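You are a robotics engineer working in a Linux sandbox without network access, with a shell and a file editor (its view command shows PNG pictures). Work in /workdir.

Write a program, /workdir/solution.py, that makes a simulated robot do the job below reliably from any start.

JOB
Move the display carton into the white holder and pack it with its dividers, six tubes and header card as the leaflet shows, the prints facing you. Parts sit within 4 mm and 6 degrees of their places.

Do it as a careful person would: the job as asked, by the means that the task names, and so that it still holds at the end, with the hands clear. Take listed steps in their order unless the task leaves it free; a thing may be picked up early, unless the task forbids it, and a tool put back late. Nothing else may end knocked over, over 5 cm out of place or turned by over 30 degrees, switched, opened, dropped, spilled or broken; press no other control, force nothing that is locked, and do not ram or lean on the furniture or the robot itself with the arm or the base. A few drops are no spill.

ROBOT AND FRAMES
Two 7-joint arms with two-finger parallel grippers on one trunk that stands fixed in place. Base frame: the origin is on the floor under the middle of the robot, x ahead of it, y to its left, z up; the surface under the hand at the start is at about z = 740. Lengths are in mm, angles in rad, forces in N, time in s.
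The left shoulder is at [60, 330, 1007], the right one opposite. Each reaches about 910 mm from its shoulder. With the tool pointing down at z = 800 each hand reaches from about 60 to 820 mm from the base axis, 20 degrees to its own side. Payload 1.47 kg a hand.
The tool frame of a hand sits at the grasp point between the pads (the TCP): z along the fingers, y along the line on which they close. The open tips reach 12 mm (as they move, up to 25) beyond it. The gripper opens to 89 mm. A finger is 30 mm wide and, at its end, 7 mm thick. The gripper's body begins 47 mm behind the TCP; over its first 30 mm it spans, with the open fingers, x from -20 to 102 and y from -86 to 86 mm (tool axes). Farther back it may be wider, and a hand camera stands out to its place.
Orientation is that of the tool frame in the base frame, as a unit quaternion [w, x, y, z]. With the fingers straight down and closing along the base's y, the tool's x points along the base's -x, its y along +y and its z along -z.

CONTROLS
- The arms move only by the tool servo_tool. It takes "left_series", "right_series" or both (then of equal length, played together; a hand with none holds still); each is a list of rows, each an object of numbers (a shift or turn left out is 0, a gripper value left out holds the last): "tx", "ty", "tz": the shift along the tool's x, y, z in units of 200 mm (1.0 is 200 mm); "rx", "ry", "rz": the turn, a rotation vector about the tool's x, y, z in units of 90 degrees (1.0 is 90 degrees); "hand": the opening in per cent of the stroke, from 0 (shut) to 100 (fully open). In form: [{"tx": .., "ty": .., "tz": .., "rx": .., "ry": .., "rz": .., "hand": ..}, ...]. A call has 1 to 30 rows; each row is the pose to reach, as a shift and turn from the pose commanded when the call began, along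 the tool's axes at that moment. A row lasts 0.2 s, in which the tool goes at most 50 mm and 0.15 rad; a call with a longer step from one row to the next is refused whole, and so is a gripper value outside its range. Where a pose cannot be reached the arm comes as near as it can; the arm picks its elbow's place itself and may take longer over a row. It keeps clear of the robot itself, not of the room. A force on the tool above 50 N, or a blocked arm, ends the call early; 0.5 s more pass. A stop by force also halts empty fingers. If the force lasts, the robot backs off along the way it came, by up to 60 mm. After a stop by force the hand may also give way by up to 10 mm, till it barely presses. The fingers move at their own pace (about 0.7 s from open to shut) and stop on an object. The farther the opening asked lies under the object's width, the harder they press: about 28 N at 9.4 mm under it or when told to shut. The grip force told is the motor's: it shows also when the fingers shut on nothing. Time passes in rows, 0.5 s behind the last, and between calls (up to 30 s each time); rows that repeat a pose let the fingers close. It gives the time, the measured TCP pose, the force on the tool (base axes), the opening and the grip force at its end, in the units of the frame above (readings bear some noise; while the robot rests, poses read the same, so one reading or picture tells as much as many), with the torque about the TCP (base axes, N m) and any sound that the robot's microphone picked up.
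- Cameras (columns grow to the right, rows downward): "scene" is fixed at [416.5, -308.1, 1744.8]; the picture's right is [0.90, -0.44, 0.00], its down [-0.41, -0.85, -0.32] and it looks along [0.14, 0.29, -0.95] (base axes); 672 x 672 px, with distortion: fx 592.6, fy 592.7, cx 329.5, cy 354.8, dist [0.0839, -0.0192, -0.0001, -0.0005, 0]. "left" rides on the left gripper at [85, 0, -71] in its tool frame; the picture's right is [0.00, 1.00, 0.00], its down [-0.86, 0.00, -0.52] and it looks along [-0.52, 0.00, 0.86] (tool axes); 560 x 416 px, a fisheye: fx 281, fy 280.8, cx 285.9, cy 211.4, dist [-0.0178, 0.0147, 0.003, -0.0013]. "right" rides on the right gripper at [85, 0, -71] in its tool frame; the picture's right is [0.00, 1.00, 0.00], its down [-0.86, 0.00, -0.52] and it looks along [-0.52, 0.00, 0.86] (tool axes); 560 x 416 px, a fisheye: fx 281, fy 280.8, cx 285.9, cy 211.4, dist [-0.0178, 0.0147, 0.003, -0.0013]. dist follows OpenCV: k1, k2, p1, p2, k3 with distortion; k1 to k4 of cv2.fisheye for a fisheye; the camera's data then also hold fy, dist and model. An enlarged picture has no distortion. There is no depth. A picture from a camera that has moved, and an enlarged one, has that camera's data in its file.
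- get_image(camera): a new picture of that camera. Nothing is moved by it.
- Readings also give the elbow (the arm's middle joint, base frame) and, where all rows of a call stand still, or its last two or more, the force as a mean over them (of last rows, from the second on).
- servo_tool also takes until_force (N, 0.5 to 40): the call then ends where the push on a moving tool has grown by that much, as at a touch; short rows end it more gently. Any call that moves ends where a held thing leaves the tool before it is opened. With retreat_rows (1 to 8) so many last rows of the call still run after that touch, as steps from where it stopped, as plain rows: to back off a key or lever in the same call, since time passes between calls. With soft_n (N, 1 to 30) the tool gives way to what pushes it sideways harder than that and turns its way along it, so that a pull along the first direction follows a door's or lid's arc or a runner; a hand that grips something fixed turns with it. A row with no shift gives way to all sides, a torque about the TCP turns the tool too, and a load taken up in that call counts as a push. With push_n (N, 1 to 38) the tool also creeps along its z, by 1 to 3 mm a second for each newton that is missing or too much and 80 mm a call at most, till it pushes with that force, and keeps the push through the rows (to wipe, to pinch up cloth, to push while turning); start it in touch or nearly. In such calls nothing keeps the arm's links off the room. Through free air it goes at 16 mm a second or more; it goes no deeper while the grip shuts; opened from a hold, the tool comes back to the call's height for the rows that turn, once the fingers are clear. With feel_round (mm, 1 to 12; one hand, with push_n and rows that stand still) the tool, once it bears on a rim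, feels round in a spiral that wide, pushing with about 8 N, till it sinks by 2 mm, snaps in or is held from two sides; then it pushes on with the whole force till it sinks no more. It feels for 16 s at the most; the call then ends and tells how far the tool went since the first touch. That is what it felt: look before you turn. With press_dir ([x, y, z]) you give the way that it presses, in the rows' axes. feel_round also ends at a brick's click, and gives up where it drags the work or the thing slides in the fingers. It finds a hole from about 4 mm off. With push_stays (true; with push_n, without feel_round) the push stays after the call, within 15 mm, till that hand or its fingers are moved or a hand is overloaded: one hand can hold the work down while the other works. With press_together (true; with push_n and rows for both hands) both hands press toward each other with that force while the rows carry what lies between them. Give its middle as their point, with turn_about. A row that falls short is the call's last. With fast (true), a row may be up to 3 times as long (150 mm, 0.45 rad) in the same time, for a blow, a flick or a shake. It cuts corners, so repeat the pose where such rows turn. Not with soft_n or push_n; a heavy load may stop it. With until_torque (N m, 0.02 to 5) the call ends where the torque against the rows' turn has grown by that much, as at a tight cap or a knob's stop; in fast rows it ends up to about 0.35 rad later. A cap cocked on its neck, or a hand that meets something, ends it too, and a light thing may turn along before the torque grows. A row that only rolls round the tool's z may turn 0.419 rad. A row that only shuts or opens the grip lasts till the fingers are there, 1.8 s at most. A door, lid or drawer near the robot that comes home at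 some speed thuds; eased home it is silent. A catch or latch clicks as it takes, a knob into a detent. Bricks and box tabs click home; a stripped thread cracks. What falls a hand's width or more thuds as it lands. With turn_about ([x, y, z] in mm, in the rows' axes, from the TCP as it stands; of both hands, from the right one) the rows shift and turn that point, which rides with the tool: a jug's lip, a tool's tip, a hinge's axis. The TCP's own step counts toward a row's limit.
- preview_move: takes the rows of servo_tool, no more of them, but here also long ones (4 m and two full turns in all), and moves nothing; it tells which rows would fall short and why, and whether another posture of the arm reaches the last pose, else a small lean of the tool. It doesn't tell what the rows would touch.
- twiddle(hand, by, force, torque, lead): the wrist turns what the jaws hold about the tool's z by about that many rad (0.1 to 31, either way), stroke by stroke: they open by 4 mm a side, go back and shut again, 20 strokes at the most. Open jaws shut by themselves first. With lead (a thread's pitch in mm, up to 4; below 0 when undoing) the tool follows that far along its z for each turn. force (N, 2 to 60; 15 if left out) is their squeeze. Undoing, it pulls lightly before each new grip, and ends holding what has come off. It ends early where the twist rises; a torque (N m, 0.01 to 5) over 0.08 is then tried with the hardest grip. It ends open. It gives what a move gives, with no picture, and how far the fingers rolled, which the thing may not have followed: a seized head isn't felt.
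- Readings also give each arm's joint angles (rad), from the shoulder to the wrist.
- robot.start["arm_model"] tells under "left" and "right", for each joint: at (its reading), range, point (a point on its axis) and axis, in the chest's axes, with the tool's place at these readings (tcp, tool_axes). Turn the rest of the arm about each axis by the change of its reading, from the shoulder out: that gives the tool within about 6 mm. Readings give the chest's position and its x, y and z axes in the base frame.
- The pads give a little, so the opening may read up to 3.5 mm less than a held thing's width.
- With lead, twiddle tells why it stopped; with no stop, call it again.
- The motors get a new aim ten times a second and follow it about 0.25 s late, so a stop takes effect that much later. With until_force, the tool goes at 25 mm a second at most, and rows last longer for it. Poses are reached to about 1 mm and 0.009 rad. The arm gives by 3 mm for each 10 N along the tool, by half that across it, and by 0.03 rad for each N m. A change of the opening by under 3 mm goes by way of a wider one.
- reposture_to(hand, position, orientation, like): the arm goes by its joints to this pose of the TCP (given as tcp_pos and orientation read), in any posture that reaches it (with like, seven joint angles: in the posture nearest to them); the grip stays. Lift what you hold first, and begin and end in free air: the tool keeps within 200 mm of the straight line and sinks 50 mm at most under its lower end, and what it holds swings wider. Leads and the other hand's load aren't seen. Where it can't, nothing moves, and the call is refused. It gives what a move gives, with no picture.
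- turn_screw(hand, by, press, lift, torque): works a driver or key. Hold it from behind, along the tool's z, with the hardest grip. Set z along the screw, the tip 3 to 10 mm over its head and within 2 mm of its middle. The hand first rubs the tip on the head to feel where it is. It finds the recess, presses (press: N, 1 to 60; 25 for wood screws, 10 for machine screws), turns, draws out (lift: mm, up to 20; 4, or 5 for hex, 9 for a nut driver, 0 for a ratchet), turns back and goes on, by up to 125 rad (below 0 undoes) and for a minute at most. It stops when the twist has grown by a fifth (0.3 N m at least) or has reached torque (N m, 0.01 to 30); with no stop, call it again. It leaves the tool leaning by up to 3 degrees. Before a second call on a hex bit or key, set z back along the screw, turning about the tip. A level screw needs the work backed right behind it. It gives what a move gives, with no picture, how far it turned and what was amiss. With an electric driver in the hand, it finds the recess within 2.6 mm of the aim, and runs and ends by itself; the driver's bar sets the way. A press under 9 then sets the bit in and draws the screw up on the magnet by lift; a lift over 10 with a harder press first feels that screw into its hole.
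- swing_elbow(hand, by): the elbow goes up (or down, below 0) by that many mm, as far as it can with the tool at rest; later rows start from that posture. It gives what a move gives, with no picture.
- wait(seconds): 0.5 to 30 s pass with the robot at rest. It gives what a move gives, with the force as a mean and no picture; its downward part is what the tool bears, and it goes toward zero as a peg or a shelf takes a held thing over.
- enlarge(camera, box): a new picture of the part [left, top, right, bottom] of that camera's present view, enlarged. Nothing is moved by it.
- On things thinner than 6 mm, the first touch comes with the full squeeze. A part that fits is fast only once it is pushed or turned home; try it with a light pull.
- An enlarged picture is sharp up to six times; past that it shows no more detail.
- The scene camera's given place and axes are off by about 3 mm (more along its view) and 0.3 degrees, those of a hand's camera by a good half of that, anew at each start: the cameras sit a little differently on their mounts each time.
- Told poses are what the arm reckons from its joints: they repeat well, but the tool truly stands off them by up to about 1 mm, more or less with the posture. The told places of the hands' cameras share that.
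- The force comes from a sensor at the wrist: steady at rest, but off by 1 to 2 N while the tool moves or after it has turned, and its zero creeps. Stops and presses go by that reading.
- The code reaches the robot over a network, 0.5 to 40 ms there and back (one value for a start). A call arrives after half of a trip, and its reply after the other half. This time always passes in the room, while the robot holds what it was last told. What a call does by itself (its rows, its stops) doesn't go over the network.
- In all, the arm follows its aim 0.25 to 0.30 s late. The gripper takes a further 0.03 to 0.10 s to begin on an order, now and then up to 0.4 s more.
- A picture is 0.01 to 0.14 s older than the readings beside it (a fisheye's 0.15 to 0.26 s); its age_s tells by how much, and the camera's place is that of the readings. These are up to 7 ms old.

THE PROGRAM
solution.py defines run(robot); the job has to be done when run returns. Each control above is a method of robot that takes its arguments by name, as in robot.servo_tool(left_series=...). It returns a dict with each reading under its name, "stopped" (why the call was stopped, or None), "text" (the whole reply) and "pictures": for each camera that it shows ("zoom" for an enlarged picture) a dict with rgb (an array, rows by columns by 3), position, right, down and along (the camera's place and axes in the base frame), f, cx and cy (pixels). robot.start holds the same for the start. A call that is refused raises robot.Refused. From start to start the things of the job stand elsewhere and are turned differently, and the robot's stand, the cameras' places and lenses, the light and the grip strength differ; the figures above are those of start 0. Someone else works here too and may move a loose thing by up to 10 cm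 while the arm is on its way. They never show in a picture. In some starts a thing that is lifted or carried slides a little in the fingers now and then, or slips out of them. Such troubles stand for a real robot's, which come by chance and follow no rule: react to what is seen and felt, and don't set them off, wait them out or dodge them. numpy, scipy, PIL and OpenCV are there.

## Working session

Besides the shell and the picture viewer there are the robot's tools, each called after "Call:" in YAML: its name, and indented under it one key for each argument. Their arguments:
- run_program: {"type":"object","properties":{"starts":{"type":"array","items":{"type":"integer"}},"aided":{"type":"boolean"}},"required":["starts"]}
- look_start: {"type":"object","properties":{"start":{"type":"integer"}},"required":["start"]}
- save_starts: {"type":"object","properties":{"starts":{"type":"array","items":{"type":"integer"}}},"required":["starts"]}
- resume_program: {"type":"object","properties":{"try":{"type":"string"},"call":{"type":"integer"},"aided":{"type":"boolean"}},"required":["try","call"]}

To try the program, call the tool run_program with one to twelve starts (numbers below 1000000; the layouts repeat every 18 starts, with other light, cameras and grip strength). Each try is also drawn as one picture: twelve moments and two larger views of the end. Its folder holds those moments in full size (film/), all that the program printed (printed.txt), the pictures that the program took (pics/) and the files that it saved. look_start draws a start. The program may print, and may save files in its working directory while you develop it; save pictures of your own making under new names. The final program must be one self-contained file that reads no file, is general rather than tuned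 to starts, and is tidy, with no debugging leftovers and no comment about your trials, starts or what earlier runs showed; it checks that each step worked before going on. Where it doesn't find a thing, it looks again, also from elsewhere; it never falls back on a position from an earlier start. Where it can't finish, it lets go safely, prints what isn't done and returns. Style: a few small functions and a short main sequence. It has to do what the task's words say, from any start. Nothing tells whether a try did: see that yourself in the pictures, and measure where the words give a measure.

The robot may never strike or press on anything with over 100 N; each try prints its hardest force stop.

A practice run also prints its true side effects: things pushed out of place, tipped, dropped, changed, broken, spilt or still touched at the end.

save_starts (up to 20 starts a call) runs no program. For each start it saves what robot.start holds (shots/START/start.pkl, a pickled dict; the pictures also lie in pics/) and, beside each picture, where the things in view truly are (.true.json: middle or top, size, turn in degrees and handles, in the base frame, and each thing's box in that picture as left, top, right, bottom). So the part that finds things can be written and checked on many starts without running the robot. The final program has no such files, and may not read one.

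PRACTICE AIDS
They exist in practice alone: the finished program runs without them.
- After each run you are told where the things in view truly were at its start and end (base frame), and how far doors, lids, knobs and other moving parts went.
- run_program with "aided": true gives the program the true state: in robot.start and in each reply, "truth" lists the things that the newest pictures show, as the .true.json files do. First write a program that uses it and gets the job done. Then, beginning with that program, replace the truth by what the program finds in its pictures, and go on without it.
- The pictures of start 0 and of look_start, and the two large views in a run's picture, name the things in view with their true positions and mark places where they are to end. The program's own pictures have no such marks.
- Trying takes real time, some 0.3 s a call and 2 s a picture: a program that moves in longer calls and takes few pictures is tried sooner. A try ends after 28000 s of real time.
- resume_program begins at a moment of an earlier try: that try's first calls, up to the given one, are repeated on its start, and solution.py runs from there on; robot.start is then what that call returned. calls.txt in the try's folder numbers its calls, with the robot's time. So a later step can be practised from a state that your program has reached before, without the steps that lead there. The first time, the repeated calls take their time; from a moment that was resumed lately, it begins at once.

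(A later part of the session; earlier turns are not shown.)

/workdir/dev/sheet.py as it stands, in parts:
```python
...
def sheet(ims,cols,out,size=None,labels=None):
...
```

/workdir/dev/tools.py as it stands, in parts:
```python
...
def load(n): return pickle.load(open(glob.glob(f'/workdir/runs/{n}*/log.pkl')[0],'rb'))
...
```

View /workdir/pics/s.png

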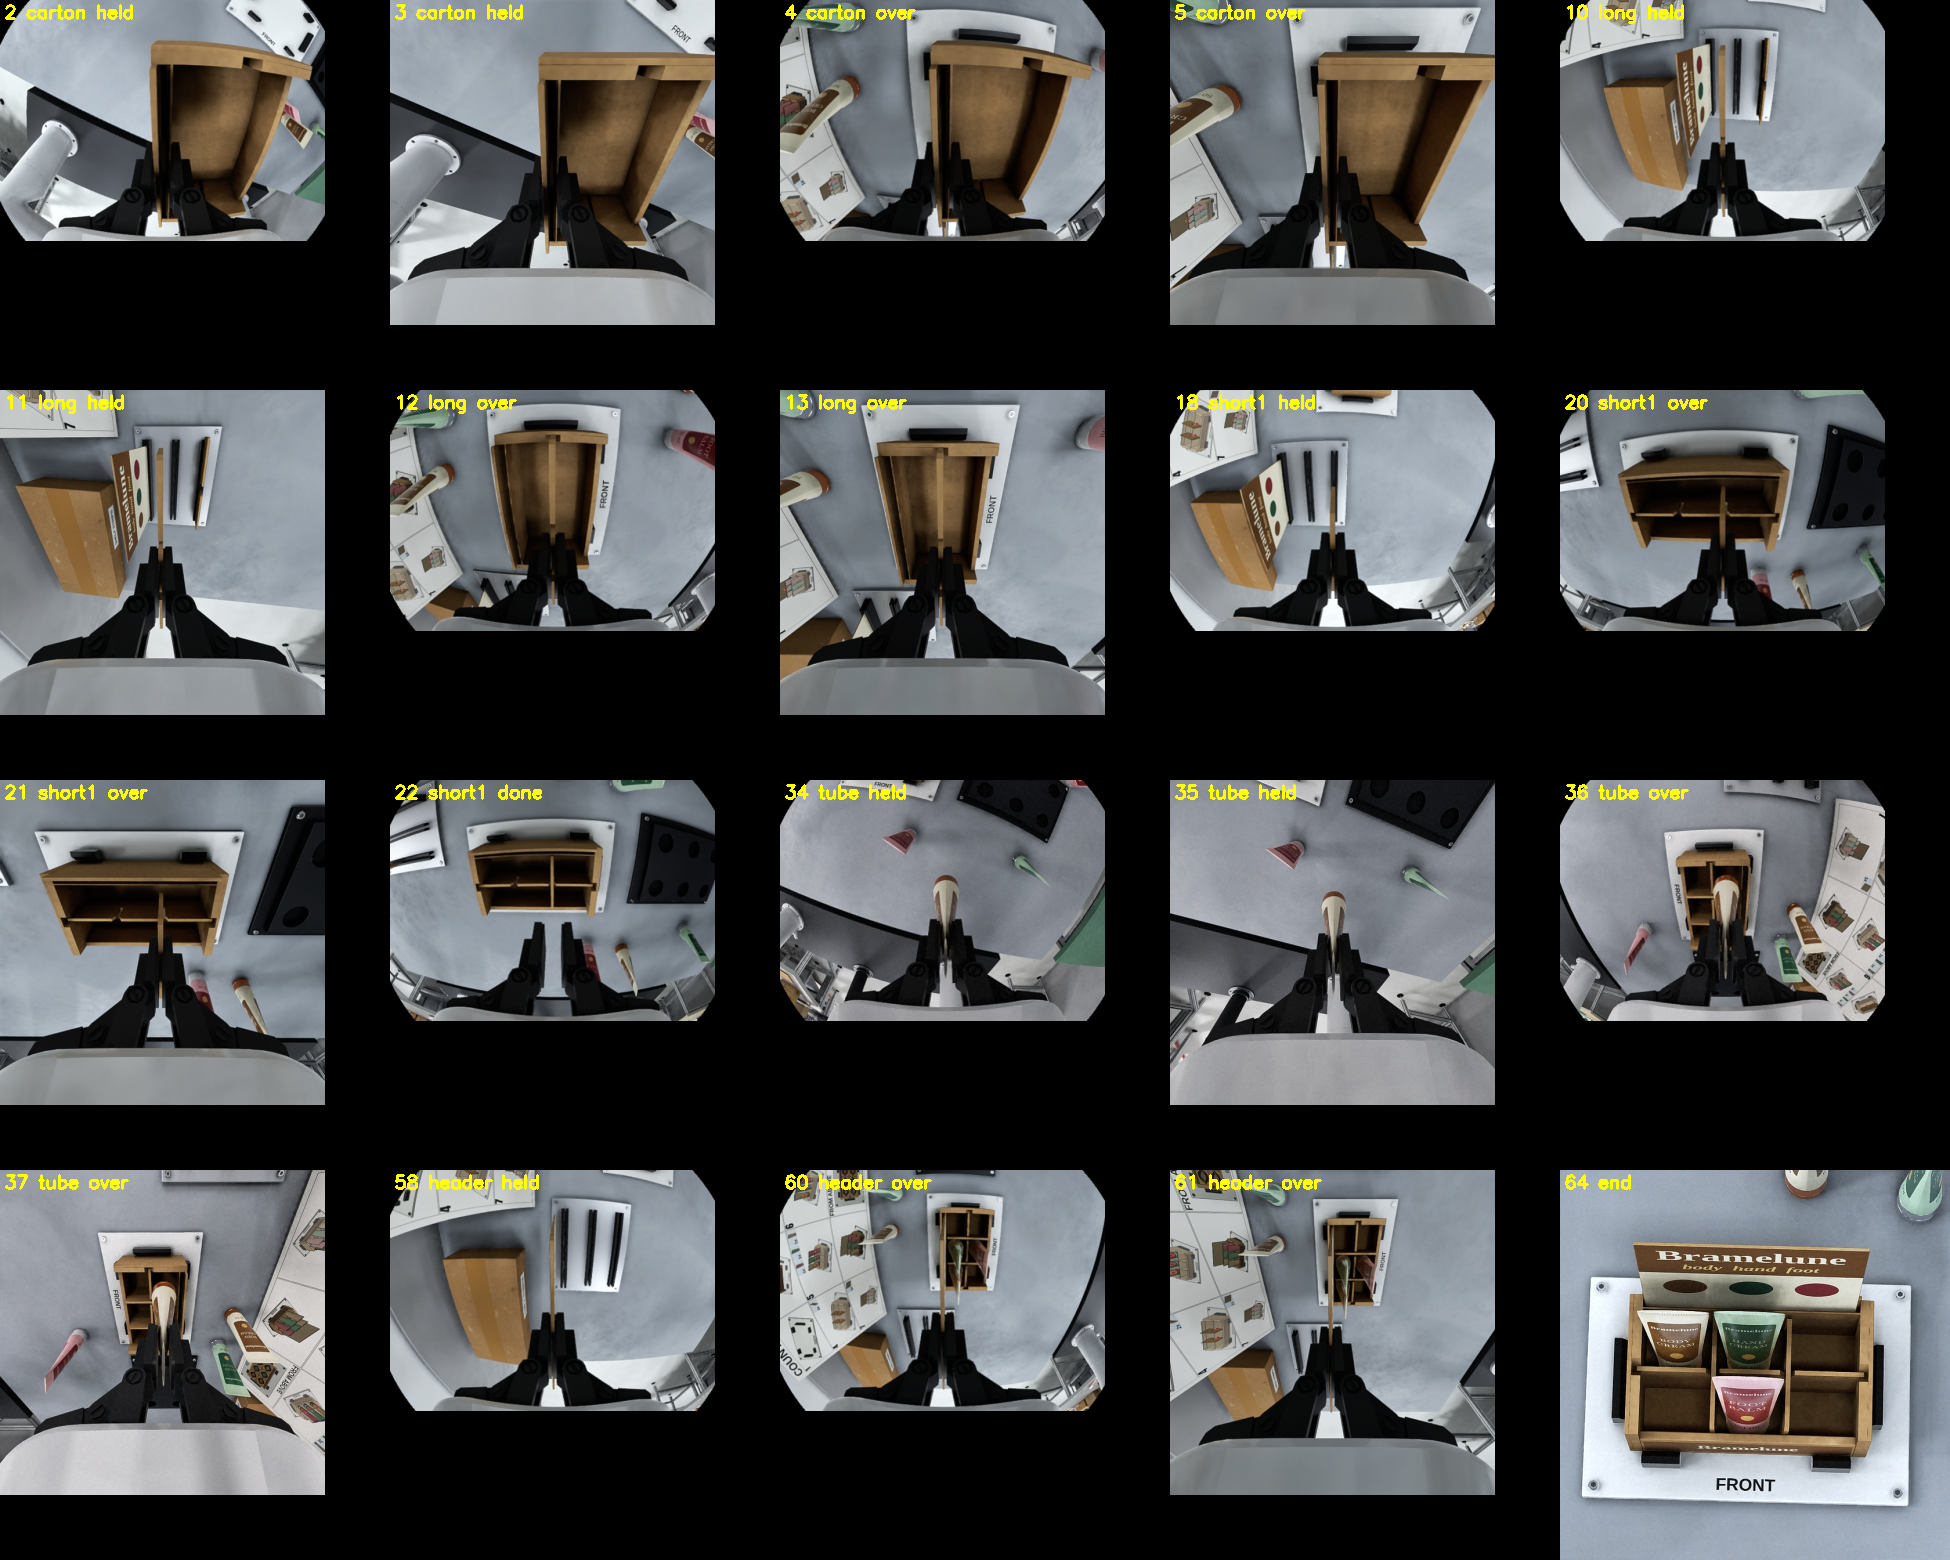

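```bash
cd /workdir; ls; ls dev runs; wc -l dev/*.py; cat dev/base0.py dev/kin0.py
```

```text
dev
pics
runs
shots
solution.py
start0
dev:
base0.py
ex1.py
ex2.py
ex3.py
ex4.py
fit0.py
g1.py
g2.py
g3.py
g4.py
g5.py
kin0.py
lst.py
qh.pkl
sheet.py
tools.py

runs:
002_start6
003_start9
004_start9
006_start9
007_start9
   55 dev/base0.py
   19 dev/ex1.py
   33 dev/ex2.py
   24 dev/ex3.py
   40 dev/ex4.py
   87 dev/fit0.py
   22 dev/g1.py
   27 dev/g2.py
   23 dev/g3.py
   33 dev/g4.py
    7 dev/g5.py
   49 dev/kin0.py
   13 dev/lst.py
   18 dev/sheet.py
   22 dev/tools.py
  472 total
import numpy as np, pickle, cv2
from scipy.spatial.transform import Rotation as Rot
def pose(p, R=np.eye(3)):
    T=np.eye(4); T[:3,:3]=R; T[:3,3]=p; return T
def rot(v): return Rot.from_rotvec(v).as_matrix()
def Rz(d): return rot([0,0,np.radians(d)])
def Rx(d): return rot([np.radians(d),0,0])
def Ry(d): return rot([0,np.radians(d),0])
def down(yaw): return Rz(yaw)@Rx(180)
def project(p, X):
    d=np.asarray(X,float)-p['position']
    x,y,z=d@p['right'],d@p['down'],d@p['along']
    if p.get('model')=='fisheye':
        r=np.hypot(x,y)+1e-12; t=np.arctan2(r,z); k=p['dist']
        s=t*(1+k[0]*t**2+k[1]*t**4+k[2]*t**6+k[3]*t**8)/r
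        a,b=x*s,y*s
    else:
        a,b=x/z,y/z
        if 'dist' in p:
            k=p['dist']; r2=a*a+b*b; s=1+k[0]*r2+k[1]*r2**2+k[4]*r2**3
            a,b=a*s+2*k[2]*a*b+k[3]*(r2+2*a*a),b*s+k[2]*(r2+2*b*b)+2*k[3]*a*b
    return np.stack([p['cx']+p['f']*a,p['cy']+p.get('fy',p['f'])*b],-1)
class Bot:
    def __init__(s,robot): s.r=robot; s.last=robot.start; s.log=[]
    def T(s,h):
        q=s.last[h+'_orientation']; return pose(s.last[h+'_tcp_pos'],Rot.from_quat([q[1],q[2],q[3],q[0]]).as_matrix())
    def move(s,h,T,grip=None,step=40,**kw):
        D=np.linalg.inv(s.T(h))@T
        v=Rot.from_matrix(D[:3,:3]).as_rotvec(); t=D[:3,3]
        n=int(max(1,np.ceil(max(np.linalg.norm(t)/step,np.linalg.norm(v)/0.14))))
        rows=[]
        for k in range(1,min(n,30)+1):
            a=t*k/n/200; b=v*k/n/(np.pi/2)
            row=dict(zip(['tx','ty','tz','rx','ry','rz'],map(float,[*a,*b])))
            if grip is not None: row['hand']=grip
            rows.append(row)
        s.last=s.r.servo_tool(**{h+'_series':rows},**kw)
        if n>30 and not s.last['stopped']: return s.move(h,T,grip,step,**kw)
        E=np.linalg.inv(s.T(h))@T
        print('move',h,np.round(T[:3,3],1),'err',np.round(E[:3,3],1),round(np.degrees(Rot.from_matrix(E[:3,:3]).magnitude()),2),s.last['stopped'],s.last[h+'_joint angles'],s.last[h+'_wrist_force'],s.last[h+'_finger_gap'])
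    def grip(s,h,g):
        s.last=s.r.servo_tool(**{h+'_series':[{'hand':g}]*2}); print('grip',s.last[h+'_finger_gap'],s.last[h+'_grip_force'],s.last[h+'_wrist_force'])
    def pic(s,cam,name=''):
        r=s.r.get_image(camera=cam); p=r['pictures'][cam]; s.keep(p,cam,name,r); return p
    def zoom(s,cam,box,name=''):
        r=s.r.enlarge(camera=cam,box=[int(b) for b in box]); p=r['pictures']['zoom']; s.keep(p,cam,name,r); return p
    def keep(s,p,cam,name,r):
        s.log.append(dict(p,cam=cam,name=name,truth=r.get('truth'),TL=s.T('left'),TR=s.T('right'),gap=(s.last['left_finger_gap'],s.last['right_finger_gap'])))
    def save(s): pickle.dump(s.log,open('log.pkl','wb'))
def view(target,dist,yaw,lean=0):
    """tool pose with the camera looking at target; lean 31.2 = camera straight down"""
    R=down(yaw)@Ry(lean)
    along=R@np.array([-0.5184,0,0.8551])
    c=np.array(target)-dist*along
    return pose(c-R@np.array([85,0,-71]),R)
from scipy.optimize import least_squares
class Chain:
    def __init__(s,start,h):
        m=start['arm_model'][h]; C=pose(start['chest position'],np.array(start['chest axes']).T)
        s.at=np.array(m['at']); s.lo,s.hi=np.array(m['range']).T
        s.p=np.array(m['point'])@C[:3,:3].T+C[:3,3]; s.a=np.array(m['axis'])@C[:3,:3].T
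        s.a/=np.linalg.norm(s.a,axis=1)[:,None]
        s.T0=C@pose(m['tcp'],Rot.from_matrix(np.array(m['tool_axes']).T).as_matrix())
    def fk(s,q):
        T=np.eye(4); P=[];A=[]
        for p,a,d in zip(s.p,s.a,q-s.at):
            P.append(T[:3,:3]@p+T[:3,3]); A.append(T[:3,:3]@a)
            R=cv2.Rodrigues(a*d)[0]; T=T@pose(p-R@p,R)
        return T@s.T0,np.array(P),np.array(A)
    def ik(s,T,q3=0.0):
        sg=np.sign(s.a[0][2])
        w=T[:3,3]-247*T[:3,2]-s.p[0]
        q=np.array([sg*np.arctan2(w[1],w[0]),0.2,q3,1.4,0,1.2,0.])
        F=s.fk(q)[0]
        x=T[:3,0]; q[6]=sg*np.arctan2(x@F[:3,1],x@F[:3,0])
        free=[0,1,3,4,5,6]
        for _ in range(60):
            F,P,A=s.fk(q)
            e=np.r_[T[:3,3]-F[:3,3],300*cv2.Rodrigues(T[:3,:3]@F[:3,:3].T)[0].ravel()]
            if np.abs(e).max()<0.05: break
            J=np.hstack([np.cross(A,F[:3,3]-P),300*A]).T[:,free]
            d=np.linalg.solve(J.T@J+100*np.eye(6),J.T@e)
            q[free]+=d*min(1,0.4/np.abs(d).max())
        else: return None
        q[6]=(q[6]+np.pi)%(2*np.pi)-np.pi
        return q
def repo(b,h,T):
    c=Chain(b.r.start,h); q=c.ik(T)
    x=Rot.from_matrix(T[:3,:3]).as_quat()
    kw={} if q is None else {'like':[float(v) for v in np.clip(q,c.lo+.02,c.hi-.02)]}
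    t0=b.last['time_s']
    try:
        b.last=b.r.reposture_to(hand=h,position=[float(v) for v in T[:3,3]],orientation=[float(v) for v in (x[3],*x[:3])],**kw)
    except b.r.Refused as e:
        print('refused',np.round(T[:3,3]),q,e); return False
    E=np.linalg.inv(b.T(h))@T
    print('repo',h,np.round(T[:3,3],1),'err',np.round(E[:3,3],1),round(np.degrees(Rot.from_matrix(E[:3,:3]).magnitude()),2),b.last['stopped'],b.last[h+'_joint angles'],None if q is None else np.round(q,2),round(b.last['time_s']-t0,1))
    return True
def zoom_at(b,cam,X,rad,name=''):
    p=dict(b.r.start['pictures'][cam])
    if cam!='scene':
        T=b.T(cam); p['position']=T[:3,:3]@[85,0,-71]+T[:3,3]; p['right']=T[:3,1]; p['down']=T[:3,:3]@[-.8551,0,-.5184]; p['along']=T[:3,:3]@[-.5184,0,.8551]
    u,v=project(p,X); h=p['f']*rad/np.linalg.norm(X-p['position']); H,W=p['rgb'].shape[:2]
    return b.zoom(cam,[max(0,u-h),max(0,v-h),min(W-1,u+h),min(H-1,v+h)],name)
```

```bash
cd /workdir; cat dev/fit0.py dev/tools.py dev/sheet.py dev/lst.py; cat dev/ex4.py
```

```text
from scipy.spatial import ConvexHull
from scipy.optimize import least_squares
def apply(T,X): return X@T[:3,:3].T+T[:3,3]
def unit(v): return v/(np.linalg.norm(v,axis=-1,keepdims=True)+1e-12)
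def prism(outline,axis,lo,hi):
    o=np.array(outline,float)
    return np.stack([np.insert(o,axis,lo,1),np.insert(o,axis,hi,1)])
def box(x0,x1,y0,y1,z0,z1): return prism([(x0,y0),(x1,y0),(x1,y1),(x0,y1)],2,z0,z1)
class Shape:
    def __init__(s,solids,counts=None,step=3):
        planes=[];E=[]
        for v in solids:
            e=np.unique(ConvexHull(v.reshape(-1,3)).equations.round(6),axis=0)
            planes.append(np.vstack([e,np.tile([0,0,0,-1.],(10-len(e),1))]))
            E+=[*zip(v[0],v[1]),*zip(v[0],np.roll(v[0],1,0)),*zip(v[1],np.roll(v[1],1,0))]
        s.planes=np.array(planes)
        s.counts=counts or [max(1,int(np.linalg.norm(b-a)/step)) for a,b in E]
        s.pts=np.vstack([a+np.outer((np.arange(n)+.5)/n,b-a) for (a,b),n in zip(E,s.counts)])
        s.tan=np.vstack([np.tile(unit(b-a),(n,1)) for (a,b),n in zip(E,s.counts)])
    def cast(s,o,d):
        n=s.planes[...,:3]; den=np.einsum('mkc,nc->nmk',n,d); num=-(n@o+s.planes[...,3])
        t=num/np.where(np.abs(den)<1e-9,1e-9,den)
        tin=np.where(den<=-1e-9,t,-np.inf); near=tin.max(2); far=np.where(den>-1e-9,t,np.inf).min(2)
        near=np.where((near<far)&(near>0),near,np.inf); m=near.argmin(1); i=np.arange(len(d))
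        return near[i,m],n[m,tin[i,m].argmax(1)]
    def visible(s,o):
        d=s.pts-o; r=np.linalg.norm(d,axis=1); side=unit(np.cross(d,s.tan))*0.1
        (ta,na),(tb,nb)=s.cast(o,unit(d+side)),s.cast(o,unit(d-side))
        ta,tb=np.minimum(ta,1e5),np.minimum(tb,1e5)
        return (np.abs(np.minimum(ta,tb)-r)<0.8)&((np.abs(ta-tb)>2)|((na*nb).sum(1)<0.7))
def camT(p): return pose(p['position'],np.stack([p['right'],p['down'],p['along']],1))
def small(v): return pose(v[:3],rot(np.radians(v[3:6])))
def biased(p,b):
    C=camT(p)@small(b); return dict(p,position=C[:3,3],right=C[:3,0],down=C[:3,1],along=C[:3,2])
def match(p,X,tan,reach):
    uv=project(p,X); t=unit(project(p,X+0.5*tan)-uv); n=np.stack([-t[:,1],t[:,0]],1)
    if 'sm' not in p: p['sm']=cv2.GaussianBlur(p['rgb'].astype(np.float32),(0,0),0.8)
    k=np.arange(-reach-1,reach+1.01,.5)
    prof=0
    for j in (-1.5,0,1.5):
        m=(uv[:,None]+k[None,:,None]*n[:,None]+j*t[:,None]).astype(np.float32)
        prof=prof+cv2.remap(p['sm'],m[...,0],m[...,1],cv2.INTER_LINEAR,borderMode=cv2.BORDER_REPLICATE)/3
    g=np.linalg.norm(prof[:,2:]-prof[:,:-2],axis=2); k=k[1:-1]
    peak=(g[:,1:-1]>=g[:,:-2])&(g[:,1:-1]>g[:,2:])
    sc=peak*np.sqrt(g[:,1:-1])*np.exp(-(k[1:-1]/reach)**2)
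    j=sc.argmax(1)+1; i=np.arange(len(j)); a,b,c=g[i,j-1],g[i,j],g[i,j+1]
    off=k[j]+0.25*(a-c)/(a-2*b+c-1e-9)
    H,W=p['rgb'].shape[:2]
    ok=(sc.max(1)>0)&(b>4)&(uv>3).all(1)&(uv<[W-4,H-4]).all(1)
    return uv+off[:,None]*n,n,np.where(ok,np.minimum(b/20,1),0)
def bundle(models,obs,par,free,prior,reaches=(6,4,3,2,2)):
    """models: name->fn(par)->solids; obs: (pic,model name,fn(par)->T)"""
    keys=list(free); sizes=[np.size(par[k]) for k in keys]
    def unpack(x):
        q=dict(par); i=0
        for k,n in zip(keys,sizes): q[k]=x[i:i+n] if np.ndim(par[k]) else x[i]; i+=n
        return q
    x=np.hstack([par[k] for k in keys]).astype(float); x0=np.hstack([par[k]*(0 if k in('left','right','scene') or (k[0]=='b' and k[1:].isdigit()) else 1) for k in keys])
    sig=np.hstack([np.broadcast_to(prior.get(k,5.),(n,)) for k,n in zip(keys,sizes)])
    def points(m,q,counts):
        E=[]
        for v in models[m](q): E+=[*zip(v[0],v[1]),*zip(v[0],np.roll(v[0],1,0)),*zip(v[1],np.roll(v[1],1,0))]
        E=np.array(E); c=np.array(counts); f=np.hstack([(np.arange(n)+.5)/n for n in counts]); E=np.repeat(E,c,0)
        return E[:,0]+f[:,None]*(E[:,1]-E[:,0])
    for reach in reaches:
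        q=unpack(x); S={m:Shape(f(q)) for m,f in models.items()}; M=[]
        for p,m,Tf in obs:
            T=Tf(q); pb=biased(p,q[p['cam']]+q.get(p.get('bias'),0)); vis=S[m].visible(apply(np.linalg.inv(T),pb['position']))
            uv,n,w=match(pb,apply(T,S[m].pts[vis]),S[m].tan[vis]@T[:3,:3].T,reach); p['sm']=pb['sm']
            M.append((vis,uv,n,w))
        def res(x,split=False):
            q=unpack(x); P={m:points(m,q,S[m].counts) for m in models}; r=[]
            for (p,m,Tf),(vis,uv,n,w) in zip(obs,M):
                r.append(w*((project(biased(p,q[p['cam']]+q.get(p.get('bias'),0)),apply(Tf(q),P[m][vis]))-uv)*n).sum(1))
            return r if split else np.hstack(r+[0.3*(x-x0)/sig])
        r=res(x); J=np.stack([(res(x+1e-3*e)-r)/1e-3 for e in np.eye(len(x))],1); d=np.zeros(len(x))
        for _ in range(8):
            w=1/(1+((r+J@d)/(reach/6))**2); w[:-len(x)]*=0.1; w[-len(x):]=1
            d=-np.linalg.solve(J.T@(J*w[:,None]),J.T@(w*r))
        x=x+d
    print('median px',np.array([np.median(np.abs(r[m[3]>.5])) for r,m in zip(res(x,True),M)]))
    return unpack(x)
def draw(p,shape,T,scale=1):
    vis=shape.visible(apply(np.linalg.inv(T),p['position'])); im=cv2.resize(p['rgb'],None,fx=scale,fy=scale,interpolation=cv2.INTER_CUBIC)
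    for u in project(p,apply(T,shape.pts[vis])): cv2.circle(im,tuple(np.round(((u+.5)*scale-.5)*4).astype(int)),4,(0,255,0),-1,cv2.LINE_AA,2)
    return im
def flat(v): return pose(v[:3],Rz(v[3]))
exec(open('/workdir/dev/base0.py').read())
import glob,json
from sheet import sheet
np.set_printoptions(precision=2,suppress=True,linewidth=160)
def load(n): return pickle.load(open(glob.glob(f'/workdir/runs/{n}*/log.pkl')[0],'rb'))
def rect(p,o,u,v,ur,vr,s=3,grid=10,gamma=1):
    a=np.arange(ur[0],ur[1],1/s); b=np.arange(vr[0],vr[1],1/s)
    X=np.asarray(o,float)+a[None,:,None]*np.asarray(u,float)+b[:,None,None]*np.asarray(v,float)
    m=project(p,X).astype(np.float32)
    im=cv2.remap(p['rgb'],m[...,0],m[...,1],cv2.INTER_CUBIC)
    if gamma!=1: im=(255*(im/255.)**gamma).astype(np.uint8)
    if grid:
        ov=im.copy()
        for x in range(int(np.ceil(ur[0]/grid))*grid,int(ur[1]),grid):
            k=int(round((x-ur[0])*s)); cv2.line(ov,(k,0),(k,im.shape[0]),(0,255,255) if x%(5*grid) else (255,0,0),1)
        for y in range(int(np.ceil(vr[0]/grid))*grid,int(vr[1]),grid):
            k=int(round((y-vr[0])*s)); cv2.line(ov,(0,k),(im.shape[1],k),(0,255,255) if y%(5*grid) else (255,0,0),1)
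        im=cv2.addWeighted(im,.65,ov,.35,0)
        st=grid*(2 if s*grid<40 else 1)
        for x in range(int(np.ceil(ur[0]/st))*st,int(ur[1]),st): cv2.putText(im,str(x),(int((x-ur[0])*s)-8,im.shape[0]-4),0,.38,(255,0,255),1)
        for y in range(int(np.ceil(vr[0]/st))*st,int(vr[1]),st): cv2.putText(im,str(y),(0,int((y-vr[0])*s)+4),0,.38,(255,0,255),1)
    return im
import sys,pickle,cv2,numpy as np
def sheet(ims,cols,out,size=None,labels=None):
    h=max(i.shape[0] for i in ims); w=max(i.shape[1] for i in ims)
    if size: s=size/w; h=int(h*s); w=size
    else: s=1
    rows=(len(ims)+cols-1)//cols
    S=np.zeros((rows*h,cols*w,3),np.uint8)
    for k,im in enumerate(ims):
        if s!=1: im=cv2.resize(im,None,fx=s,fy=s,interpolation=cv2.INTER_AREA)
        im=np.ascontiguousarray(im[:h,:w])
        if labels: cv2.putText(im,str(labels[k]),(4,18),0,0.6,(255,255,0),2)
        S[(k//cols)*h:(k//cols)*h+im.shape[0],(k%cols)*w:(k%cols)*w+im.shape[1]]=im
    cv2.imwrite(out,S[...,::-1])
if __name__=='__main__':
    import glob
    L=pickle.load(open(glob.glob(f'/workdir/runs/{sys.argv[1]}*/log.pkl')[0],'rb'))
    idx=eval(sys.argv[2]); cols=int(sys.argv[3]); size=int(sys.argv[4]) if len(sys.argv)>4 else None
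    sheet([L[i]['rgb'] for i in idx],cols,'/workdir/pics/s.png',size,[f"{i} {L[i]['name']}" for i in idx])
import json,pickle,numpy as np,sys
for i in eval(sys.argv[1]):
    seen={}
    for c in ['scene','left','right']:
        for t in json.load(open(f'/workdir/shots/{i}/pics/000_{c}.true.json'))['things']:
            seen[(t['name'],tuple(t['centre']))]=t
    d=pickle.load(open(f'/workdir/shots/{i}/start.pkl','rb')); P=d['pictures']
    print(i,'cam',P['scene']['position'].round(),P['scene']['f'],P['left']['f'],P['left']['cx'],'L',np.round(d['left_tcp_pos']),'R',np.round(d['right_tcp_pos']),np.round(d['left_orientation'],2),np.round(d['right_orientation'],2))
    s=''
    for (n,c),t in sorted(seen.items()):
        nm=''.join(w[0] for w in n.split()) if n.split()[-1] in('carton','tube','card','divider') else n
        s+=f"{nm}({c[0]:.0f},{c[1]:.0f},{c[2]:.0f};{t['yaw']:.0f}"+(f",T{t['tilt']}" if t['tilt']>2 else '')+') '
    print('   ',s)
def run(robot):
    b=Bot(robot)
    def up(T,d): return pose(T[:3,3]+[0,0,d],T[:3,:3])
    def tr(h,name,key):
        b.pic(h,name); p=zoom_at(b,h,b.T(h)[:3,3]+40*b.T(h)[:3,2],95,name)
        for t in b.log[-2]['truth']:
            if key in t['name'] and np.linalg.norm(np.array(t['centre'])-b.T(h)[:3,3])<140: print('   TRUTH',name,t['name'],t['centre'],t['yaw'],t['tilt'])
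    def tool(tip,R): return pose(np.array(tip,float)-24*R[:,2],R)
    def transfer(h,name,A,B,g0,g1,lift,pre,key,force=12):
        print('==',name)
        b.move(h,pose([*b.T(h)[:2,3],1060],b.T(h)[:3,:3]),g0)
        repo(b,h,up(A,min(1010-A[2,3],210)) if name!='header' else up(A,70)); b.move(h,up(A,60)); b.move(h,up(A,30)); tr(h,name+' pre',key)
        b.move(h,A,step=10,until_force=6)
        b.grip(h,0)
        b.move(h,up(A,10),step=5); b.move(h,up(A,30),step=10); b.move(h,up(A,lift)); tr(h,name+' held',key)
        repo(b,h,up(B,A[2,3]+lift-B[2,3])); b.move(h,up(B,pre+20)); b.move(h,up(B,pre)); tr(h,name+' over',key)
        b.move(h,up(B,-3),step=10,until_force=force); print(b.last['text'][:300].split('time_s')[0], b.T(h)[:3,3]-B[:3,3])
        b.grip(h,g1)
        b.move(h,up(B,40),step=15); b.move(h,up(B,110)); tr(h,name+' done',key)
    try:
        repo(b,'right',pose([350,-450,1050],down(120)))
        C=pose([365,105,740],Rz(119)); H=pose([606,0,746]); G=tool([42.4,0,38],down(-90))
        transfer('left','carton',C@G,H@G,40,30,190,30,'carton')
        G=tool([0,0,34],down(-90)); A=pose([700,270,746])@tool([0,0,34],Ry(-6)@down(-90))
        transfer('left','long',A,H@pose([-2,0,3])@G,11,14,200,60,'long')
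        G=tool([0,0,32],down(-90))
        transfer('left','short1',pose([648,224,746])@G,H@pose([-2,-24.5,3],Rz(90))@G,16,14,200,60,'short')
        transfer('left','short2',pose([648,316,746])@G,H@pose([-2,24.5,3],Rz(90))@G,16,14,200,60,'short')
        repo(b,'left',pose([350,450,1050],down(-120)))
        for X,yaw,cell,d in (((424,-175),19,(18.5,49),28),((475,-334),77,(18.5,0),36),((443,-88),70,(-22.5,0),20)):
            G=tool([0,0,118-d],down(0))
            transfer('right','tube',pose([*X,740],Rz(yaw))@G,H@pose([*cell,3],Rz(90))@G,40,28,160,65,'tube',5)
        repo(b,'right',pose([350,-450,1050],down(120)))
        G=tool([0,0,152],down(-90)@Ry(0))
        A=pose([752,270,746],Ry(1.1))@tool([0,0,152],Ry(-4)@down(-90))
        transfer('left','header',A,H@pose([43,0,3])@G,20,14,160,75,'header')
        repo(b,'left',pose([350,450,1050],down(-120)))
        zoom_at(b,'scene',np.array([606,0,800.]),130,'end')
    finally:
        b.save()
```

```bash
cd /workdir; python3 dev/lst.py "range(18)"; cd dev; python3 -c "
from sheet import sheet
import pickle
ims=[pickle.load(open(f'/workdir/shots/{i}/start.pkl','rb'))['pictures']['scene']['rgb'] for i in range(36)]
sheet(ims[:9],3,'/workdir/pics/a.png',None,list(range(9)))
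sheet(ims[9:18],3,'/workdir/pics/b.png',None,list(range(9,18)))
"
```

```text
0 cam [ 416. -308. 1745.] 592.6 281.0 285.9 L [ 362.  148. 1100.] R [ 367. -136. 1086.] [0. 0. 1. 0.] [ 0. -0.  1.  0.]
    dc(458,72,773;-53) dt(444,-76,799;179) dt(472,-298,799;12) dt(544,-122,805;43) dt(561,-318,767;1,T78) dt(704,-107,799;40) dt(741,-241,799;-49) hc(753,120,831;-90) ld(700,120,770;-90) sd(648,74,770;-90) sd(648,166,770;-90) 
1 cam [ 336.  186. 1914.] 680.9 281.0 285.9 L [ 458.  658. 1005.] R [ 401. -231. 1096.] [-0.  0.  1.  0.] [0. 0. 1. 0.]
    dc(467,220,773;148) dt(397,-98,799;12) dt(412,-379,799;35) dt(530,-376,799;-143) dt(641,-92,805;85) dt(708,-165,750;4,T96) dt(774,-281,799;82) hc(753,170,831;-90) ld(700,170,770;-90) sd(648,124,770;-90) sd(648,216,770;-90) 
2 cam [ 392. -351. 1759.] 599.3 281.0 285.9 L [ 423.  188. 1078.] R [ 424. -187. 1071.] [0. 0. 1. 0.] [0. 0. 1. 0.]
    dc(455,196,773;-163) dt(477,-238,799;-146) dt(480,-121,799;68) dt(529,-450,799;-151) dt(580,-259,805;3) dt(730,-233,799;-161) dt(740,-86,799;49) hc(753,120,831;-90) ld(700,120,770;-90) sd(648,74,770;-90) sd(648,166,770;-90) 
3 cam [ 254.  299. 1900.] 719.1 281.0 285.9 L [ 481.  628. 1015.] R [ 355. -165. 1099.] [0. 0. 1. 0.] [-0.  0.  1. -0.]
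    dc(456,106,773;53) dt(339,-211,799;-67) dt(452,-181,799;93) dt(482,-335,799;-26) dt(505,-429,799;22) dt(515,-270,799;164) dt(728,-181,799;148) hc(753,170,831;-90) ld(700,170,770;-90) sd(648,124,770;-90) sd(648,216,770;-90) 
4 cam [  30.  284. 2242.] 925.1 281.0 285.9 L [ 452.  666. 1076.] R [ 418. -201. 1055.] [0. 0. 1. 0.] [ 0. -0.  1.  0.]
    dc(479,197,773;91) dt(473,-394,799;-132) dt(477,-135,799;153) dt(615,-211,764;41,T81) dt(734,-466,799;158) dt(762,-393,799;100) dt(790,-216,799;26) hc(753,220,831;-90) ld(700,220,770;-90) sd(648,174,770;-90) sd(648,266,770;-90) 
5 cam [ 343.  241. 1812.] 584.1 281.0 285.9 L [ 454.  354. 1054.] R [ 387.  -56. 1071.] [0. 0. 1. 0.] [ 0. -0.  1.  0.]
    dc(355,185,773;65) dt(454,-36,799;-23) dt(470,-145,799;34) dt(470,46,799;-60) dt(668,-333,805;25) dt(674,76,805;95) dt(726,-54,799;180) hc(753,320,831;-90) ld(700,320,770;-90) sd(648,274,770;-90) sd(648,366,770;-90) 
6 cam [ 150.   32. 2096.] 925.1 281.0 285.9 L [ 430.  318. 1001.] R [ 455.  -86. 1013.] [ 0. -0.  1.  0.] [0. 0. 1. 0.]
    dc(444,308,773;152) dt(443,9,799;-140) dt(459,-71,799;59) dt(485,-293,799;-111) dt(539,33,805;-178) dt(744,-63,749;-94,T98) dt(755,-246,799;-126) hc(753,270,831;-90) ld(700,270,770;-90) sd(648,224,770;-90) sd(648,316,770;-90) 
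7 cam [ 251. -184. 1786.] 637.5 281.0 285.9 L [ 406.  221. 1066.] R [ 430. -170. 1062.] [ 0. -0.  1.  0.] [0. 0. 1. 0.]
    dc(486,142,773;153) dt(467,-382,799;-30) dt(485,-326,749;77,T98) dt(486,-91,799;-3) dt(571,-84,805;-4) dt(767,-364,749;91,T98) dt(774,-109,749;-87,T98) hc(753,220,831;-90) ld(700,220,770;-90) sd(648,174,770;-90) sd(648,266,770;-90) 
8 cam [ 370.  129. 1754.] 659.0 281.0 285.9 L [ 425.  184. 1026.] R [ 411. -213. 1071.] [ 0. -0.  1.  0.] [ 0. -0.  1. -0.]
    dc(463,79,773;52) dt(404,-158,799;-173) dt(528,-410,799;127) dt(588,-83,805;118) dt(608,-216,805;-148) dt(641,-583,799;-179) dt(733,-190,799;122) hc(753,120,831;-90) ld(700,120,770;-90) sd(648,74,770;-90) sd(648,166,770;-90) 
9 cam [ 340.   -2. 1851.] 562.5 281.0 285.9 L [457. 217. 999.] R [ 434. -162. 1004.] [ 0. -0.  1.  0.] [0. 0. 1. 0.]
    dc(365,105,773;29) dt(424,-175,799;19) dt(443,-88,799;70) dt(475,-334,799;77) dt(724,-381,799;32) dt(745,-116,799;167) dt(760,-37,799;178) hc(753,270,831;-90) ld(700,270,770;-90) sd(648,224,770;-90) sd(648,316,770;-90) 
10 cam [ 325.   28. 1809.] 440.2 281.0 285.9 L [ 401.  232. 1048.] R [ 439. -147.  994.] [ 0. -0.  1. -0.] [ 0. -0.  1.  0.]
    dc(425,144,773;-146) dt(438,-51,799;-145) dt(562,-144,805;-71) dt(595,-42,805;36) dt(652,-487,799;-54) dt(774,-122,749;-8,T98) dt(776,-362,799;32) hc(753,220,831;-90) ld(700,220,770;-90) sd(648,174,770;-90) sd(648,266,770;-90) 
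11 cam [ -81.  -46. 2256.] 925.1 281.0 285.9 L [ 453.  664. 1041.] R [ 471. -226. 1000.] [0. 0. 1. 0.] [0. 0. 1. 0.]
    dc(483,214,773;-6) dt(437,-199,799;87) dt(460,-21,799;10) dt(465,-413,749;94,T98) dt(513,-274,799;-6) dt(708,-522,799;95) dt(756,-208,799;22) hc(753,170,831;-90) ld(700,170,770;-90) sd(648,124,770;-90) sd(648,216,770;-90) 
12 cam [ 242. -476. 2075.] 840.8 281.0 285.9 L [ 443.  133. 1043.] R [ 413. -209. 1080.] [-0. -0.  1.  0.] [ 0. -0.  1.  0.]
    dc(444,168,773;-148) dt(472,-326,799;-117) dt(489,-447,799;-20) dt(590,-112,805;141) dt(600,-217,805;-47) dt(655,-141,805;4) dt(746,-378,799;-97) hc(753,120,831;-90) ld(700,120,770;-90) sd(648,74,770;-90) sd(648,166,770;-90) 
13 cam [ 157. -431. 2111.] 777.4 281.0 285.9 L [ 455.   78. 1031.] R [ 435. -311. 1006.] [-0.  0.  1.  0.] [0. 0. 1. 0.]
    dc(459,73,773;-12) dt(489,-392,799;-11) dt(613,-112,805;-34) dt(656,-584,799;97) dt(677,-250,805;-155) dt(736,-159,799;13) dt(785,-425,799;10) hc(753,120,831;-90) ld(700,120,770;-90) sd(648,74,770;-90) sd(648,166,770;-90) 
14 cam [ 406. -110. 1919.] 655.8 281.0 285.9 L [ 352.  173. 1101.] R [ 381. -570. 1072.] [0. 0. 1. 0.] [0. 0. 1. 0.]
    dc(503,342,773;66) dt(501,-15,799;59) dt(634,-200,805;-124) dt(672,-169,767;-163,T78) dt(730,-105,805;-8) dt(776,-377,799;-5) dt(818,3,799;-51) hc(803,270,831;-90) ld(750,270,770;-90) sd(698,224,770;-90) sd(698,316,770;-90) 
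15 cam [ 378.  -75. 1893.] 522.8 281.0 285.9 L [445. 295. 999.] R [ 377. -105. 1100.] [-0. -0.  1. -0.] [-0. -0.  1. -0.]
    dc(534,381,773;-147) dt(500,-293,799;-73) dt(545,-89,799;32) dt(599,194,749;-172,T98) dt(657,-101,768;-151,T77) dt(662,-470,749;4,T98) dt(780,-11,799;12) hc(803,270,831;-90) ld(750,270,770;-90) sd(698,224,770;-90) sd(698,316,770;-90) 
16 cam [  63.   -7. 2286.] 868.1 281.0 285.9 L [ 376.  576. 1083.] R [ 425. -268. 1005.] [0. 0. 1. 0.] [ 0. -0.  1.  0.]
    dc(470,255,773;-85) dt(381,-422,799;-64) dt(426,-153,799;-62) dt(475,-383,799;165) dt(658,-130,805;120) dt(739,-219,799;38) dt(748,-330,799;-174) hc(753,170,831;-90) ld(700,170,770;-90) sd(648,124,770;-90) sd(648,216,770;-90) 
17 cam [ 387.  157. 1754.] 547.4 281.0 285.9 L [ 364.  146. 1086.] R [ 388. -252. 1101.] [ 0. -0.  1.  0.] [ 0. -0.  1. -0.]
    dc(464,119,773;-92) dt(415,-349,799;177) dt(530,-439,799;-35) dt(601,-54,805;57) dt(662,-200,805;43) dt(761,-149,799;-91) dt(784,-228,799;-138) hc(753,170,831;-90) ld(700,170,770;-90) sd(648,124,770;-90) sd(648,216,770;-90) 
```

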